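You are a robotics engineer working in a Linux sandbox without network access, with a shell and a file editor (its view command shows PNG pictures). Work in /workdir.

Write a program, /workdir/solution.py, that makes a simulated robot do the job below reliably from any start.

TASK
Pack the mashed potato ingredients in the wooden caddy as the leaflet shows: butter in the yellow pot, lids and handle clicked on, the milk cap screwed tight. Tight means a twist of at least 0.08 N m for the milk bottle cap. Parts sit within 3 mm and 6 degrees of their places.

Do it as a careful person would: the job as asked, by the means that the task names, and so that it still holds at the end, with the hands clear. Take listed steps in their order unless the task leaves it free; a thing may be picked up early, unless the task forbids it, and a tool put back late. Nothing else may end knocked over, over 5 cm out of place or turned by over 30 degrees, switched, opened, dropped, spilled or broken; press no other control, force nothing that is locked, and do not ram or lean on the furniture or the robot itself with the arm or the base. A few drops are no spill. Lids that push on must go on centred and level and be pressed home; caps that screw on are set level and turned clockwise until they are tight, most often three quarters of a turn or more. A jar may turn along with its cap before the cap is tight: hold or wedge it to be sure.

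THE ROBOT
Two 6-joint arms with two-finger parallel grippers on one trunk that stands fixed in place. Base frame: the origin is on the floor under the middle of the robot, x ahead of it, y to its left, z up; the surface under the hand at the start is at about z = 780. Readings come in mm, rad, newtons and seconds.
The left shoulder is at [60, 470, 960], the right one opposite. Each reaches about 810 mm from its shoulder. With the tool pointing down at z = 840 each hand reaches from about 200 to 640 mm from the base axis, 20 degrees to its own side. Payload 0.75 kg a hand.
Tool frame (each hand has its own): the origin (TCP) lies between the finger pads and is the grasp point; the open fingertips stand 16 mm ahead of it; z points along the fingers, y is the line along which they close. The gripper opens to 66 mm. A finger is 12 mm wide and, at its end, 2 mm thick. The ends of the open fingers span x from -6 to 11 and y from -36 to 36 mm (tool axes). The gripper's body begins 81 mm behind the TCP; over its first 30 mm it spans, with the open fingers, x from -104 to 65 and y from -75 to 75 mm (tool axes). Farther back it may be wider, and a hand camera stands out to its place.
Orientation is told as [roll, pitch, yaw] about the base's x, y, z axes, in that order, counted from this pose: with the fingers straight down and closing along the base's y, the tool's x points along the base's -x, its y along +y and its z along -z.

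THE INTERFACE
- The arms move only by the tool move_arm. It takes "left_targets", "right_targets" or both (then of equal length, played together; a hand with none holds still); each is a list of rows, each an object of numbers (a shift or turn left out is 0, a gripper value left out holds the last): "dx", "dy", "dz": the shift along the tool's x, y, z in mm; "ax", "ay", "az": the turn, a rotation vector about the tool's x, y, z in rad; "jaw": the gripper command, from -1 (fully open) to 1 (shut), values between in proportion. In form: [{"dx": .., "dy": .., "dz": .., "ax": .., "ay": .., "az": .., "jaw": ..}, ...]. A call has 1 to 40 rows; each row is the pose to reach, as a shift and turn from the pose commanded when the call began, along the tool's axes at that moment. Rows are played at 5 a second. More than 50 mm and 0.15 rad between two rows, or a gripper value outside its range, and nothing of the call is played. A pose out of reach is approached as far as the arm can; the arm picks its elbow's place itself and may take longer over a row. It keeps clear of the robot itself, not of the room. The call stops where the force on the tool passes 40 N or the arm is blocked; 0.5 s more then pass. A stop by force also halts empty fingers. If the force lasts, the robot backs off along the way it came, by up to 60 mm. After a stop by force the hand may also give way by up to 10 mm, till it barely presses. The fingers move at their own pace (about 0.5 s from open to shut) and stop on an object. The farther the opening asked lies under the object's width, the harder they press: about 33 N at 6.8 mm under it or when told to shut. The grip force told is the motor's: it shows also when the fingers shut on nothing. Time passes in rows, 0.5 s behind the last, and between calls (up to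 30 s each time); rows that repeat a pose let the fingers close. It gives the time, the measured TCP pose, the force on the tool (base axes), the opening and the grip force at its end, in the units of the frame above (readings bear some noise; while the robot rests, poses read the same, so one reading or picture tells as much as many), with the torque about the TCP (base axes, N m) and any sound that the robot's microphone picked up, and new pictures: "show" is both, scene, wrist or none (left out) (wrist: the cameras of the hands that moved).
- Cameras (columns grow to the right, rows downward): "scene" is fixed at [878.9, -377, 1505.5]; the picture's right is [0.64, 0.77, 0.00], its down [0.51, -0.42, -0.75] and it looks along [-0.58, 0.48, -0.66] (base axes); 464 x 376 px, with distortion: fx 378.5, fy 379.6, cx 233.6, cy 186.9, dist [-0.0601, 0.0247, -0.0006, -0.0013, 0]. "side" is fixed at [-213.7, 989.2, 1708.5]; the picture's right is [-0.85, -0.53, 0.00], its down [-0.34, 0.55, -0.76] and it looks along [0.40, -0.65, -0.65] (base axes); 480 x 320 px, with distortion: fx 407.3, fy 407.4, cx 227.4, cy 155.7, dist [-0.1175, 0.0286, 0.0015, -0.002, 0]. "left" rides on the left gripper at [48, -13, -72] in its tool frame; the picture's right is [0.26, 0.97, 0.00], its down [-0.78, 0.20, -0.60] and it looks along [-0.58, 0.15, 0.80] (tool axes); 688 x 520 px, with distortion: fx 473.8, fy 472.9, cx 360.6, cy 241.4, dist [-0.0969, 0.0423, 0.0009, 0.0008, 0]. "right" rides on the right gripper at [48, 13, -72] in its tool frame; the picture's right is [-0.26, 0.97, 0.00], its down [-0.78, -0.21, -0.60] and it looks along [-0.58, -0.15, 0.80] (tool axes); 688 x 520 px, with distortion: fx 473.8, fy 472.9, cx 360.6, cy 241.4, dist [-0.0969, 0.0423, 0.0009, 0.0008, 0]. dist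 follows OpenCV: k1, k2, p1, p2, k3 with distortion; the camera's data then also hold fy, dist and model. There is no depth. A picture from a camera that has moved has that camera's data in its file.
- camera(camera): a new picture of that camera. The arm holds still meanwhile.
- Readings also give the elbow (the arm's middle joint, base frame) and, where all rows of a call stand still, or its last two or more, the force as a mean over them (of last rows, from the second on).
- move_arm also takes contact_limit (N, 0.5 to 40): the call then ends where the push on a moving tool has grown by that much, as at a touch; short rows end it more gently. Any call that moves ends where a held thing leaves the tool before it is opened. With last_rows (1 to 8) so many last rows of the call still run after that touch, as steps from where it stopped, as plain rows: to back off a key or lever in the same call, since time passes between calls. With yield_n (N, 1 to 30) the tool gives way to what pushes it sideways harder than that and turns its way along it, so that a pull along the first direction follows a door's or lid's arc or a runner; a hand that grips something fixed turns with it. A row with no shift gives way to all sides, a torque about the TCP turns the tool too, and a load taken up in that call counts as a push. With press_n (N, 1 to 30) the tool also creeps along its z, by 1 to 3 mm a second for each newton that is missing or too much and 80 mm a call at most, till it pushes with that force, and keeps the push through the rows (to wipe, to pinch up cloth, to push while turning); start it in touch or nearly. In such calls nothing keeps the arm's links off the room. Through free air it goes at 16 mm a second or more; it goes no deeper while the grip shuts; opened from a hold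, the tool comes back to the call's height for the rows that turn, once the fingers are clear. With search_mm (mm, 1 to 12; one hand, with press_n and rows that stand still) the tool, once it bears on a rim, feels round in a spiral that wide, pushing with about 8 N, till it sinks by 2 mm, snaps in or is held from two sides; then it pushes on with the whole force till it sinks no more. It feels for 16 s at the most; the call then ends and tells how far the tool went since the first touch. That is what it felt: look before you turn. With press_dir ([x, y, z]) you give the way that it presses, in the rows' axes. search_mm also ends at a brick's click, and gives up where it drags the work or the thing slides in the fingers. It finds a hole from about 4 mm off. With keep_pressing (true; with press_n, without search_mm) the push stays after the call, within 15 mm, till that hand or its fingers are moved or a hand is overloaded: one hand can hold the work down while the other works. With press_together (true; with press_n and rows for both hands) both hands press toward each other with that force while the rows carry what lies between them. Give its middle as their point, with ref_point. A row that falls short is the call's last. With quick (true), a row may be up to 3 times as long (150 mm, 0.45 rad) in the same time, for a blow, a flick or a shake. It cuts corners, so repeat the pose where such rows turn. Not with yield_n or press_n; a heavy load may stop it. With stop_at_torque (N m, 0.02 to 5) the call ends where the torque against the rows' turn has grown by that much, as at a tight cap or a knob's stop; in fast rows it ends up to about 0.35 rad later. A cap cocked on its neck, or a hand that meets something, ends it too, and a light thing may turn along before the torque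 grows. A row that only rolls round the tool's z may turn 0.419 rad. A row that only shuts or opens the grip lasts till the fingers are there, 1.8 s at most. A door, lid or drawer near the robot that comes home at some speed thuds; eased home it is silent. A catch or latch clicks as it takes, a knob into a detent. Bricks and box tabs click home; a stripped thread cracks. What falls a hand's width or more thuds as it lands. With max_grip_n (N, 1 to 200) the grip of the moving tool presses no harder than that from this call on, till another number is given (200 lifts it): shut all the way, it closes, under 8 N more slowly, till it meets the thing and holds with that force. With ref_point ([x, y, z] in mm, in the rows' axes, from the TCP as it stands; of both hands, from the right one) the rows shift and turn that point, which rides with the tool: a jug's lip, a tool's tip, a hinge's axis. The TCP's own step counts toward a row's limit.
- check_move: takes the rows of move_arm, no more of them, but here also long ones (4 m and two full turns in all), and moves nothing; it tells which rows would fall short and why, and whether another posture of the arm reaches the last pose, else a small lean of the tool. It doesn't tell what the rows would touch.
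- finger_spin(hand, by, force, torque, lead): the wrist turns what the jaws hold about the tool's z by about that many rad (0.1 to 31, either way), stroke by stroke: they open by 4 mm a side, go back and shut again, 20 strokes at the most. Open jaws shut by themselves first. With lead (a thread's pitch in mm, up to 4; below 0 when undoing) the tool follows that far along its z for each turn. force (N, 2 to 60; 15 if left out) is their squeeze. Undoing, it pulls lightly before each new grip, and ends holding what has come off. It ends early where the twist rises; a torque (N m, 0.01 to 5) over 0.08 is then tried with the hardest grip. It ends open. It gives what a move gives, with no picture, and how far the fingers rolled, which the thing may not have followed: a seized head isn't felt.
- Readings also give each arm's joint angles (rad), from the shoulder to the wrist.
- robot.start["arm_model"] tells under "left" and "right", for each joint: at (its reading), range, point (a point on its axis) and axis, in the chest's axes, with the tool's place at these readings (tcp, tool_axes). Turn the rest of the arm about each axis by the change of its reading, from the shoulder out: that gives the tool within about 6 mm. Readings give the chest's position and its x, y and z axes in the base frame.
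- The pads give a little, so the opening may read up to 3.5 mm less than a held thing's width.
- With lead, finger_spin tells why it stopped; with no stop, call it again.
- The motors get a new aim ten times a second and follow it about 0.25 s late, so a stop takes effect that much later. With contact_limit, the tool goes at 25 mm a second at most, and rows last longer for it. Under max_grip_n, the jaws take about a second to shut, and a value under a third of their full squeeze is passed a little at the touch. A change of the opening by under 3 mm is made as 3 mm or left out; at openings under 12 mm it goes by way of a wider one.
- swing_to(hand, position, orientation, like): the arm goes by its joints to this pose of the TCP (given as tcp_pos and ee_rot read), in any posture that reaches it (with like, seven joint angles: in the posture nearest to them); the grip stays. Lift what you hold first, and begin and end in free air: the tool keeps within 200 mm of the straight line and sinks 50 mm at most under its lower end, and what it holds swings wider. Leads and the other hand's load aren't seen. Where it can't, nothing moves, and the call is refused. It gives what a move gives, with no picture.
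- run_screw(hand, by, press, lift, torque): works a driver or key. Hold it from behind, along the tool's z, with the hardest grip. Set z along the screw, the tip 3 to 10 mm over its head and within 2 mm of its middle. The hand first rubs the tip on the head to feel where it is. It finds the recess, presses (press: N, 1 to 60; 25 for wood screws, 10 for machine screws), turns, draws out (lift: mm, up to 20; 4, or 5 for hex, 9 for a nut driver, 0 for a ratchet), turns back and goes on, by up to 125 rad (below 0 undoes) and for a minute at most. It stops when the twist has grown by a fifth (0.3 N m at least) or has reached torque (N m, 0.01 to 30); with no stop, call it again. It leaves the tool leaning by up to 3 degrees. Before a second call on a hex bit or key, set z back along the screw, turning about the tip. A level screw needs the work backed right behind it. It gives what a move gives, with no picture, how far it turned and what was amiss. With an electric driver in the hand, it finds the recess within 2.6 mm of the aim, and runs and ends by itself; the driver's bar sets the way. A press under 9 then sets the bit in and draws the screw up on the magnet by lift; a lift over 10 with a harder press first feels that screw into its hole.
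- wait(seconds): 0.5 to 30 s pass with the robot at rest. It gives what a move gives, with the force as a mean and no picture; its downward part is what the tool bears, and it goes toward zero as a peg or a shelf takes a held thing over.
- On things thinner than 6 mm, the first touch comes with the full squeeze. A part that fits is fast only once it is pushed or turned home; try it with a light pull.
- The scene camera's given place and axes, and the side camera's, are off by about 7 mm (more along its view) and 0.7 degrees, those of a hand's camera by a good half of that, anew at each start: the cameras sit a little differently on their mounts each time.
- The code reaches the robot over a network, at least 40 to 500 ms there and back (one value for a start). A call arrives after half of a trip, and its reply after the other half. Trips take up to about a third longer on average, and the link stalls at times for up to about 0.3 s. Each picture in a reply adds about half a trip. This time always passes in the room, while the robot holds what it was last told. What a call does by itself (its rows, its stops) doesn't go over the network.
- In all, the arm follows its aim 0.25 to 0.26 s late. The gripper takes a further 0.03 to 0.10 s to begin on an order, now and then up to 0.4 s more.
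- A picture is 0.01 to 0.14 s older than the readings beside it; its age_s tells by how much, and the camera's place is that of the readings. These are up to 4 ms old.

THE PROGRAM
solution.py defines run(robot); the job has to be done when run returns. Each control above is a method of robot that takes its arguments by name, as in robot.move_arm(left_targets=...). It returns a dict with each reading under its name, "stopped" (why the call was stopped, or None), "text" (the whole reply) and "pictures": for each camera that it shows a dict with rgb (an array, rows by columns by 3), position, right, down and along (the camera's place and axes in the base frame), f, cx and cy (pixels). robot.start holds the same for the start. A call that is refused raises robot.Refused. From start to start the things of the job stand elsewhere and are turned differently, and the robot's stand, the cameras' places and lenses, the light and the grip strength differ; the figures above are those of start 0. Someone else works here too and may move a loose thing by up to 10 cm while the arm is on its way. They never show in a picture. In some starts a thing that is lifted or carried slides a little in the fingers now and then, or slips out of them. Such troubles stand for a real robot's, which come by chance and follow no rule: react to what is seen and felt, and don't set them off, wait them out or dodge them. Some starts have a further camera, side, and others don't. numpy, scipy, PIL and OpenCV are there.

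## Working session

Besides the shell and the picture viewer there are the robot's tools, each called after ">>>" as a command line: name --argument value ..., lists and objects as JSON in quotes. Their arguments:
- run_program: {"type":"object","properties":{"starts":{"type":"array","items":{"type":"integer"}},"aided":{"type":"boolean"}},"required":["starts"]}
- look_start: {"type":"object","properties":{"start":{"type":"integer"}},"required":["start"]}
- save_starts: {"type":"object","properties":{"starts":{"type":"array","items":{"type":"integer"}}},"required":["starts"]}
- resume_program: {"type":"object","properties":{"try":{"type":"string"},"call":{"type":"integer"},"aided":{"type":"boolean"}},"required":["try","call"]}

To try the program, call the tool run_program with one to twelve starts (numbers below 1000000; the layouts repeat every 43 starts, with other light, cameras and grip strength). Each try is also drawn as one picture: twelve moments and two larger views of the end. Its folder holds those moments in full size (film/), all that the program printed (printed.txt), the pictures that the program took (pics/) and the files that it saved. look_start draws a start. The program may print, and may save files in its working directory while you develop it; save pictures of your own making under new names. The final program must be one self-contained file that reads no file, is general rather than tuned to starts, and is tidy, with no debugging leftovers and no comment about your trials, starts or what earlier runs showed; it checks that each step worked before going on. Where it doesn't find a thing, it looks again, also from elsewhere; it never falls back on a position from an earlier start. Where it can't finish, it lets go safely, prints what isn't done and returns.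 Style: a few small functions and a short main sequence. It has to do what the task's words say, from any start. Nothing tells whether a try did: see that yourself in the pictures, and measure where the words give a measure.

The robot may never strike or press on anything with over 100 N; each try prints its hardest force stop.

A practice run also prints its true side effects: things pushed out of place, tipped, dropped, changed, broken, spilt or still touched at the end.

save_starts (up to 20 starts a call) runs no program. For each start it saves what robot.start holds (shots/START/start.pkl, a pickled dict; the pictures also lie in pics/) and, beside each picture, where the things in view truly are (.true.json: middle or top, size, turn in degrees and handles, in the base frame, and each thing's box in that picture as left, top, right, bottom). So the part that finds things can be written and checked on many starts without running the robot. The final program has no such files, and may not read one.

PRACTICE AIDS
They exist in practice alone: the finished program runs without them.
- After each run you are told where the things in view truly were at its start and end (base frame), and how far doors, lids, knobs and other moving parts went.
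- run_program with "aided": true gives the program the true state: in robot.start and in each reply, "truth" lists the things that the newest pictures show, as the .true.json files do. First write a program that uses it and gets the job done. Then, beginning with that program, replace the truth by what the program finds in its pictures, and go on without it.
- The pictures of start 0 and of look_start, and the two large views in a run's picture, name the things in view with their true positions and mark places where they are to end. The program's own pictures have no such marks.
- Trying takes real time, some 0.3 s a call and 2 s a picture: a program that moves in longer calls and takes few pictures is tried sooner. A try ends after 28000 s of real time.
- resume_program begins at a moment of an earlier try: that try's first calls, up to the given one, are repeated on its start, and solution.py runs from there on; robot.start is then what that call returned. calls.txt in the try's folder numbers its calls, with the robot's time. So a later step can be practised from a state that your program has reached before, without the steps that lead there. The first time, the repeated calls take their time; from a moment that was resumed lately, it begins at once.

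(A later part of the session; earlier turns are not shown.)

```bash
cd /workdir; ls; wc -l src/*.py; cat build.sh
```

```text
__pycache__
an2.py
an3.py
ba.py
ba009.pkl
build.sh
cad.py
cad0.pkl
cad1.pkl
ck.py
col.py
cov.py
devlog.py
dv.py
e1.py
e2.py
eng.py
explore.py
fi.py
fing.pkl
fing.py
fing2.py
fr.py
id.py
kerr.pkl
kerr.py
kfit.py
kin0.py
lib.py
loadlog.py
m1.py
m2.py
m3.py
mont.py
pics
pl.py
plot.py
rc.py
runs
s1.py
shots
solution.py
src
start0
t_a.py
t_b.py
t_c.py
t_h.py
t_id.py
t_k.py
t_survey.py
t_tmp.py
t_trim.py
tr.py
tri.py
v
z1.py
  232 src/a_geom.py
  197 src/b_model.py
  193 src/c_view.py
  205 src/d_arm.py
  181 src/e_find.py
  137 src/f_move.py
   57 src/g_survey.py
   85 src/h_grip.py
  129 src/i_carry.py
  161 src/j_fit.py
  118 src/k_pack.py
 1695 total
#!/bin/bash
cd /workdir
if [ -n "$1" ]; then cat src/*.py devlog.py "$@" > solution.py; else cat src/*.py > solution.py; fi
cat src/*.py > lib.py
python3 -m py_compile solution.py && wc -l solution.py
```

```bash
cd /workdir; cat src/a_geom.py src/b_model.py
```

```text
"""Packs the mash kit into its caddy, in the order of the leaflet.

All places are in the caddy's frame (mm): the origin lies under the caddy's middle on the board's top, x points away
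from the robot, y to its left, z up. Each arm learns its own errors from pictures of the caddy and the board.
"""
from collections import namedtuple
from contextlib import suppress
from copy import copy
from functools import cached_property, lru_cache, partial
from itertools import product, takewhile
from operator import itemgetter

import cv2
import numpy as np
from scipy.spatial import ConvexHull
from scipy.spatial.transform import Rotation


# ---------------------------------------------------------------- poses

X, Y, Z = np.eye(3)
first = itemgetter(0)
DOWN = np.diag([-1.0, 1.0, -1.0])


def turn(vector):
    return cv2.Rodrigues(np.asarray(vector, float))[0]


def pose(place=(0, 0, 0), axes=np.eye(3)):
    T = np.eye(4)
    T[:3, :3], T[:3, 3] = axes, place
    return T


def inverse(T):
    return pose(-T[:3, :3].T @ T[:3, 3], T[:3, :3].T)


def apply(T, points):
    return points @ T[:3, :3].T + T[:3, 3]


def from_twist(x):
    return pose(x[:3], turn(x[3:]))


def to_twist(T):
    return np.concatenate([T[:3, 3], Rotation.from_matrix(T[:3, :3]).as_rotvec()])


def shifted(T, by):
    return pose(T[:3, 3] + by, T[:3, :3])


def between(A, B, share):
    return A @ from_twist(to_twist(inverse(A) @ B) * share)


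def strides(A, B, length, angle):
    """How many steps of at most that length and angle lie between two poses."""
    move = to_twist(inverse(A) @ B)
    return max(np.linalg.norm(move[:3]) / length, np.linalg.norm(move[3:]) / angle)


def spins(T, step):
    """The poses that T takes as it turns round its own z in such steps."""
    return T @ np.array([pose(axes=turn(spin * Z)) for spin in np.arange(0, 6.28, step)])


def levelled(T, height):
    """The upright pose nearest to T at that height."""
    return pose([*T[:2, 3], height], turn(np.arctan2(T[1, 0] - T[0, 1], T[0, 0] + T[1, 1]) * Z))


def unit(v):
    return v / (np.linalg.norm(v, axis=-1, keepdims=True) + 1e-12)


def angle_between(a, b):
    return np.arccos(np.clip(unit(a) @ unit(b), -1, 1))


def spread(*deviations):
    return np.diag(np.square(deviations))


def in_outer_frame(T, covariance):
    """A twist's covariance in the frame T, told in the frame that T is given in."""
    R = T[:3, :3]
    A = np.block([[R, np.cross(T[:3, 3], R.T).T], [np.zeros((3, 3)), R]])
    return A @ covariance @ A.T


def slopes(function, x, steps):
    """The Jacobian of a pose-valued function, as twists in the outer frame."""
    back = inverse(function(x))
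    return np.array([to_twist(function(x + d) @ back) / step for d, step in zip(np.diag(steps), steps)]).T


# ---------------------------------------------------------------- shapes

class Solid:
    """A convex body, for hiding and for collisions."""

    def __init__(self, corners):
        self.corners = np.array(corners, float)
        hull = ConvexHull(self.corners)
        self.planes = hull.equations[np.unique(hull.equations.round(4), axis=0, return_index=True)[1]]
        self.facets = self.corners[hull.simplices]

    def moved(self, T):
        solid = copy(self)
        solid.corners, solid.facets, solid.planes = apply(T, self.corners), apply(T, self.facets), self.planes @ inverse(T)
        return solid

    def dots(self, gap):
        """Points on the surface, about that far apart."""
        found = [self.corners]
        for facet in self.facets:
            n = int(np.linalg.norm(facet - np.roll(facet, 1, axis=0), axis=1).max() / gap) + 1
            found.append(np.array([(i, j, n - i - j) for i in range(n + 1) for j in range(n + 1 - i)]) @ facet / n)
        found = np.vstack(found)
        return found[np.unique(np.round(found / gap), axis=0, return_index=True)[1]]

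    def distance(self, points):
        return (points @ self.planes[:, :3].T + self.planes[:, 3]).max(-1)

    def hides(self, eye, points, grown):
        a = self.planes[:, :3] @ eye + self.planes[:, 3] - grown
        b = points @ self.planes[:, :3].T + self.planes[:, 3] - grown
        t = a / (a - b + 1e-12)
        enter = np.where((a > 0) & (b < 0), t, 0).max(1)
        leave = np.where((a < 0) & (b > 0), t, 1).min(1)
        return (enter < leave) & ~((a > 0) & (b > 0)).any(1)


class Shape:
    """Solids, edge samples (point, direction) and the cones whose outlines show as edges."""

    def __init__(self, solids=(), lines=(), cones=()):
        self.solids, self.lines, self.cones = list(solids), list(lines), list(cones)

    def __add__(self, other):
        return Shape(self.solids + other.solids, self.lines + other.lines, self.cones + other.cones)

    def moved(self, T):
        return Shape([solid.moved(T) for solid in self.solids],
                     [np.c_[apply(T, rows[:, :3]), rows[:, 3:] @ T[:3, :3].T] for rows in self.lines],
                     [(T @ own, *sizes) for own, *sizes in self.cones])

    def edges(self, eye):
        found = list(self.lines)
        for T, r0, z0, r1, z1 in self.cones:
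            x, y, z = apply(inverse(T), eye)
            cosine = (r0 + (r1 - r0) / (z1 - z0) * (z - z0)) / max(np.hypot(x, y), 1e-6)
            for side in (1, -1) if abs(cosine) < 1 else ():
                angle = np.arctan2(y, x) + side * np.arccos(cosine)
                out = np.array([np.cos(angle), np.sin(angle), 0])
                found.append(line(apply(T, r0 * out + z0 * Z), apply(T, r1 * out + z1 * Z), 3))
        return np.vstack(found)

    def hides(self, eye, points, grown=-0.4):
        hidden = np.zeros(len(points), bool)
        for solid in self.solids:
            hidden |= solid.hides(eye, points, grown)
        return hidden

    def clearance(self, points, enough):
        """The least distance to the points, or `enough` if it is more."""
        for solid in self.solids:
            near = ((points > solid.corners.min(0) - enough) & (points < solid.corners.max(0) + enough)).all(1)
            enough = solid.distance(points[near]).min(initial=enough)
        return enough

    def dots(self, gap):
        return np.vstack([solid.dots(gap) for solid in self.solids])


def clearance(points, bodies, enough=15.0):
    """The least distance between points and (shape, pose) pairs, or `enough` if it is more."""
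    for shape, T in bodies:
        own = apply(T, np.vstack([solid.corners for solid in shape.solids]))
        near = ((points > own.min(0) - enough) & (points < own.max(0) + enough)).all(1)
        if near.any():
            enough = shape.clearance(apply(inverse(T), points[near]), enough)
    return enough


def line(a, b, gap):
    a, b = np.array(a, float), np.array(b, float)
    n = max(int(np.linalg.norm(b - a) / gap), 1)
    return np.c_[a + np.outer((np.arange(n) + 0.5) / n, b - a), np.tile(unit(b - a), (n, 1))]


def circle(radius, z, n, T=np.eye(4)):
    angle = np.arange(n) * 2 * np.pi / n
    out = np.c_[np.cos(angle), np.sin(angle), np.zeros(n)]
    return np.c_[apply(T, radius * out + z * Z), np.cross(Z, out) @ T[:3, :3].T]


def corners(xs, ys, zs):
    return np.array([[x, y, z] for x in xs for y in ys for z in zs], float)


def frame(xs, ys, z, gap):
    ring = corners(xs, ys, [z])[[0, 1, 3, 2]]
    return [line(a, b, gap) for a, b in zip(ring, np.roll(ring, 1, axis=0))]


def block(xs, ys, zs):
    return Shape([Solid(corners(xs, ys, zs))])


def box(xs, ys, zs, gap=3):
    uprights = [line(c, [c[0], c[1], zs[1]], gap) for c in corners(xs, ys, zs[:1])]
    return block(xs, ys, zs) + Shape(lines=frame(xs, ys, zs[0], gap) + frame(xs, ys, zs[1], gap) + uprights)


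def prism(outline, ys):
    """A solid from an outline of (x, z) pairs."""
    return Shape([Solid([[x, y, z] for x, z in outline for y in ys])])


def turned(profile, rims, T=np.eye(4)):
    """A body of revolution from (radius, height) pairs; rims are the circles that show as edges."""
    shape = Shape(lines=[circle(r, z, int(10 + 1.4 * r), T) for r, z in rims])
    for (r0, z0), (r1, z1) in zip(profile, profile[1:]):
        if z1 > z0:
            ends = np.vstack([circle(r0, z0, 16, T), circle(r1, z1, 16, T)])[:, :3]
            shape += Shape([Solid(ends)], cones=[(T, r0, z0, r1, z1)])
    return shape


# ---------------------------------------------------------------- the kit and the gripper

BOARD_X, BOARD_Y, TABLE = (-115.2, 175.2), (-420, 420), -12
WALL_TOP, FLOOR, SOCKET_Y, POST_X = 32.8, 6, 125.4, 145
DIVIDER_XS, DIVIDER_Y = (142.5, 97.5, 52.5), -280
OPEN, PAD, TIP = 66.0, np.array([3.6, 0, 10]), np.array([3.6, 0, 16])


def caddy_shape():
    outer, inner = ((-79.2, 79.2), (-116.3, 116.3)), ((-71.3, 71.3), (-108.4, 108.4))
    shape = Shape(lines=frame(*outer, WALL_TOP, 5) + frame(*inner, WALL_TOP, 6) + frame(*outer, 0.4, 7))
    shape.lines += [line(c, c + WALL_TOP * Z, 5) for c in corners(*outer, [0])]
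    shape.lines += [circle(15.9, 15, 20, pose([-36.5, y, 0])) for y in (-57, -91.3)]
    shape += block(*outer, (0, FLOOR))
    for side in (1, -1):
        shape += block((side * inner[0][1], side * outer[0][1]), outer[1], (0, WALL_TOP))
        shape += block(outer[0], (side * inner[1][1], side * outer[1][1]), (0, WALL_TOP))
        shape += turned([(9.6, 0), (9.6, 33.2)], [(9.6, 33.2)], pose([0, side * SOCKET_Y, 0]))
    return shape


def board_shape():
    shape = block(BOARD_X, BOARD_Y, (TABLE, -1.9)) + Shape(lines=frame(BOARD_X, BOARD_Y, -1.9, 8))
    for side in (1, -1):
        shape += turned([(10.9, 0), (10.9, 27)], [(10.9, 27), (10.9, 0.3)], pose([POST_X, side * SOCKET_Y, 0]))
    return shape


def room_shape():
    """What else the hands must keep clear of: the tops, the dividers' holders and the things behind the board."""
    shape = block(BOARD_X, BOARD_Y, (TABLE, 0)) + block((-900, 900), (-900, 900), (-200, TABLE))
    for x, y in product(DIVIDER_XS, (-55, 55)):
        shape += block((x - 10, x + 10), (DIVIDER_Y + y - 8, DIVIDER_Y + y + 8), (0, 13))
    shape += prism([(190, TABLE), (350, 250), (500, 250), (500, TABLE)], (10, 450))
    return shape + block((235, 600), (-430, 10), (TABLE, 150)) + block((205, 600), (-750, -425), (TABLE, 120))


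@lru_cache(maxsize=None)
def finger_shape(gap):
    """Both fingers in the tool's frame."""
    blade = [[8.5, 0, 15.9], [-1.2, 0, 15.9], [8.5, 2.2, 15.9], [-1.2, 2.2, 15.9], [-23.4, 6.1, -45],
             [17, 19.4, -25], [17, 4, -25], [-30, 8, -64], [21, 35, -64], [-30, 35, -64]]
    knuckle = [[x, y, z] for y in (4, 24) for x, z in ((16, -33), (22, -40), (25, -50), (24, -80), (-30, -80))]
    shape = Shape()
    for side in (1, -1):
        own = [(np.array(points) + gap / 2 * Y) * [1, side, 1] for points in (blade, knuckle)]
        outline = [line(own[0][a], own[0][b], 2) for a, b in ((1, 4), (2, 5), (0, 1))]
        shape += Shape([Solid(points) for points in own], outline)
    return shape


@lru_cache(maxsize=None)
def finger_dots(gap):
    return finger_shape(gap).dots(6)


PALM = (block((-35, 35), (-80, 80), (-116, -77)) + block((42, 74), (-28, 28), (-96, -61))
        + prism([(-119, -116), (-106, -88), (-35, -106), (-35, -140), (-66, -148)], (-29, 29))
        + block((-40, 40), (-40, 40), (-225, -116)))
FOREARM = block((-45, 45), (-45, 45), (-330, 0))
PALM_DOTS, FOREARM_DOTS = PALM.dots(13), FOREARM.dots(30)
CADDY, BOARD, ROOM = caddy_shape(), board_shape(), room_shape()
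SCENE = CADDY + BOARD


class Part:
    """A loose thing. Its frame has the origin in the middle of its foot; pose is None while it is not found."""

    squeeze, seat, spin_steps, leans, depth, opening, miss = 200, None, (np.pi / 12, np.pi / 12), [0], 38, 7, 0

    def __init__(self, name, kind, shape, side, place, hold):
        self.name, self.kind, self.shape, self.side, self.place = name, kind, shape, side, place
        self.hold, self.width = hold
        self.pose, self.packed, self.missed, self.dots = None, False, [], shape.dots(6)
        self.height = self.dots[:, 2].max()

    @property
    def goal(self):
        return self.seat.pose @ self.place

    @property
    def body(self):
        return self.shape, self.pose

    def lose(self, place):
        """Notes that the part is no longer at the place where it was last known to be."""
        self.missed.append(place[:3, 3])
        self.pose = None

    def grips(self):
        """Pairs of a cost and a pose of the tool in the part's frame."""
        return [(0, grip_pose(self.hold * Z, 0, tilt)) for tilt in TILTS]


class Round(Part):
    """A turned part; paint gives colours by stretches of its profile, as (radius, height, radius, height, colour)."""

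    def __init__(self, name, kind, colour, side, place, seat=None, squeeze=200):
        profile, rims, paint, hold = ROUND_KINDS[kind]
        self.depth = {"lid": 10, "cap": 12, "top": 8, "cube": 21}.get(kind, 38)
        super().__init__(name, kind, turned(profile, rims), side, pose(place), (hold, 2 * profile[0][0]))
        self.profile, self.rims, self.seat, self.squeeze = profile, rims, seat, squeeze
        self.paint = [(*stretch[:4], stretch[4] or colour) for stretch in paint]


class Cube(Round):
    """The butter: sought like a round part, fitted and gripped by its faces."""

    spin_steps, opening = (np.pi / 2, np.pi / 12), 3

    def __init__(self, name, seat):
        super().__init__(name, "cube", "butter", 1, (0, 0, 35), seat, squeeze=4)
        self.shape, self.width = box((-12.2, 12.2), (-12.2, 12.2), (0.3, 24.7)), 25


class Divider(Part):
    """A slotted plate that runs along its own x; it starts in its holder."""

    spin_steps, leans = (np.pi, np.pi), [0, 0.05, -0.05, 0.1, -0.1]

    def __init__(self, name, half, slots, start_x, place):
        ends = [-half] + [slot + side * 3.25 for slot in slots for side in (-1, 1)] + [half]
        bridge, shape = (0.2, 19) if slots[0] else (19, 37.8), Shape()
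        for k, xs in enumerate(zip(ends, ends[1:])):
            shape += box(xs, (-2.5, 2.5), bridge if k % 2 else (0.2, 37.8), 4)
        super().__init__(name, "divider", shape, -1, place, (29, 5))
        self.half, self.slots, self.depth = half, slots, 26 if slots[0] else 38
        self.pose = pose([start_x, DIVIDER_Y, 0], turn(np.pi / 2 * Z))

    def grips(self):
        spots = [x for x in range(-60, 61, 10) if abs(x) < self.half - 15 and min(abs(x - np.array(self.slots))) > 12]
        return [((x / 60) ** 2, grip_pose([x, 0, self.hold], 0, tilt)) for x in spots for tilt in TILTS]


class Handle(Part):
    """The bow of steel tube; it runs along its own x and starts in its posts."""

    spin_steps = np.pi, np.pi

    def __init__(self):
        bar = pose([0, 0, 140], turn(np.pi / 2 * Y))
        shape = turned([(9.4, -47), (9.4, 47)], [(9.4, -47), (9.4, 47)], bar)
        for side in (1, -1):
            shape += turned([(3.8, 2), (3.8, 118)], [], pose([side * SOCKET_Y, 0, 0]))
            shape += turned(sorted([(3.8, side * 50), (3.8, side * 105)]), [], bar)
            shape += Shape([Solid(corners([side * 103], (-4, 4), (136, 144)).tolist()
                                  + corners([side * 121, side * 129], (-4, 4), (116, 136)).tolist())])
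        across = turn(np.pi / 2 * Z)
        super().__init__("handle", "handle", shape, -1, pose([0, 0, 8], across), (140, 19.4))
        self.pose, self.depth, self.half = pose([POST_X, 0, 0], across), 23, SOCKET_Y

    def grips(self):
        return [(0, grip_pose(self.hold * Z, roll, tilt)) for tilt in TILTS[::2] for roll in TILTS[::2]]


TILTS = np.radians(np.arange(-70, 71, 5))
ROUND_KINDS = {
    "pot": ([(25, 0), (25, 54), (23.5, 55.8)], [(24.8, 0.5), (25, 28.1), (25, 44.6), (25.1, 54.1), (21.6, 55.8)],
            [(25, 3, 25, 25, "white"), (25, 31, 25, 42, None), (25, 33, 25, 40, None), (25, 47, 25, 53, "white")], 44),
    "lid": ([(27.9, 0), (27.9, 11.2)], [(27.9, 0), (27.8, 11.2)], [(28, 3, 28, 9, None), (24, 12, 8, 12, None)], 8),
    "cube": ([(14, 0), (14, 25)], [(14, 0), (14, 25)], [(13, 5, 13, 20, None), (9, 25, 3, 25, None)], 21),
    "bottle": ([(24.2, 0), (24.2, 60), (21.6, 67.5), (19, 72), (12.8, 76), (12.8, 91)],
               [(24.2, 2.1), (24.2, 32.7), (24.2, 55.4), (12.7, 91)],
               [(24, 6, 24, 28, "white"), (24, 36, 24, 52, None), (23, 62, 16, 74, "white"), (9, 91, 3, 91, "white")], 50),
    "cap": ([(17.4, 0), (17.4, 13.7)], [(17, 0), (17.4, 13.7)], [(17, 3, 17, 11, None), (14, 14, 4, 14, None)], 9),
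    "shaker": ([(14, 0), (14, 56.3), (11.6, 56.3), (11.6, 61), (9.8, 63.2)], [(14, 1.1), (14, 56.3), (9.7, 63.2)],
               [(14, 5, 14, 25, None), (14, 30, 14, 52, None), (8, 63, 3, 63, None)], 45),
    "top": ([(14.3, 0), (14.3, 11), (12.2, 13.2)], [(14.3, 0.5), (14.3, 11), (11.8, 13.2)], [(11, 13, 4, 13, None)], 8),
}


def grip_pose(point, roll, tilt):
    """The tool's pose with its pads on a point, closing along y; a tilt above zero lowers the camera's side."""
    return pose(point, turn(roll * X) @ turn(-tilt * Y) @ DOWN) @ pose(-PAD)


def kit():
    """The caddy, then the parts in the order of the leaflet."""
    caddy = Part("caddy", "caddy", CADDY, 0, None, (0, 0))
    caddy.pose, caddy.packed = np.eye(4), True
    dividers = [Divider("long divider", 108, [-37, 37], DIVIDER_XS[0], pose([0, 0, FLOOR], turn(np.pi / 2 * Z))),
                Divider("left short divider", 71, [0], DIVIDER_XS[2], pose([0, 37, FLOOR])),
                Divider("right short divider", 71, [0], DIVIDER_XS[1], pose([0, -37, FLOOR]))]
    cells = {"yellow": (37, 0), "green": (-37, 0), "blue": (37, 74), "purple": (-37, 74)}
    pots = {colour: Round(colour + " pot", "pot", colour, 1, (*cell, FLOOR)) for colour, cell in cells.items()}
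    lids = [Round(colour + " lid", "lid", colour, 1, (0, 0, 48), pot) for colour, pot in pots.items()]
    bottle = Round("milk bottle", "bottle", "red", -1, (37, -74, FLOOR))
    shakers = [Round("salt", "shaker", "white", -1, (-36.7, -57, FLOOR)),
               Round("pepper", "shaker", "dark", -1, (-36.7, -91.2, FLOOR))]
    tops = [Round(shaker.name + " top", "top", "steel", -1, (0, 0, 56.3), shaker) for shaker in shakers]
    parts = [*dividers, *pots.values(), Cube("butter", pots["yellow"]), *lids, bottle,
             Round("milk cap", "cap", "red", -1, (0, 0, 80), bottle), *shakers, *tops, Handle()]
    for part in parts:
        part.seat = part.seat or caddy
    return [caddy, *parts]
```

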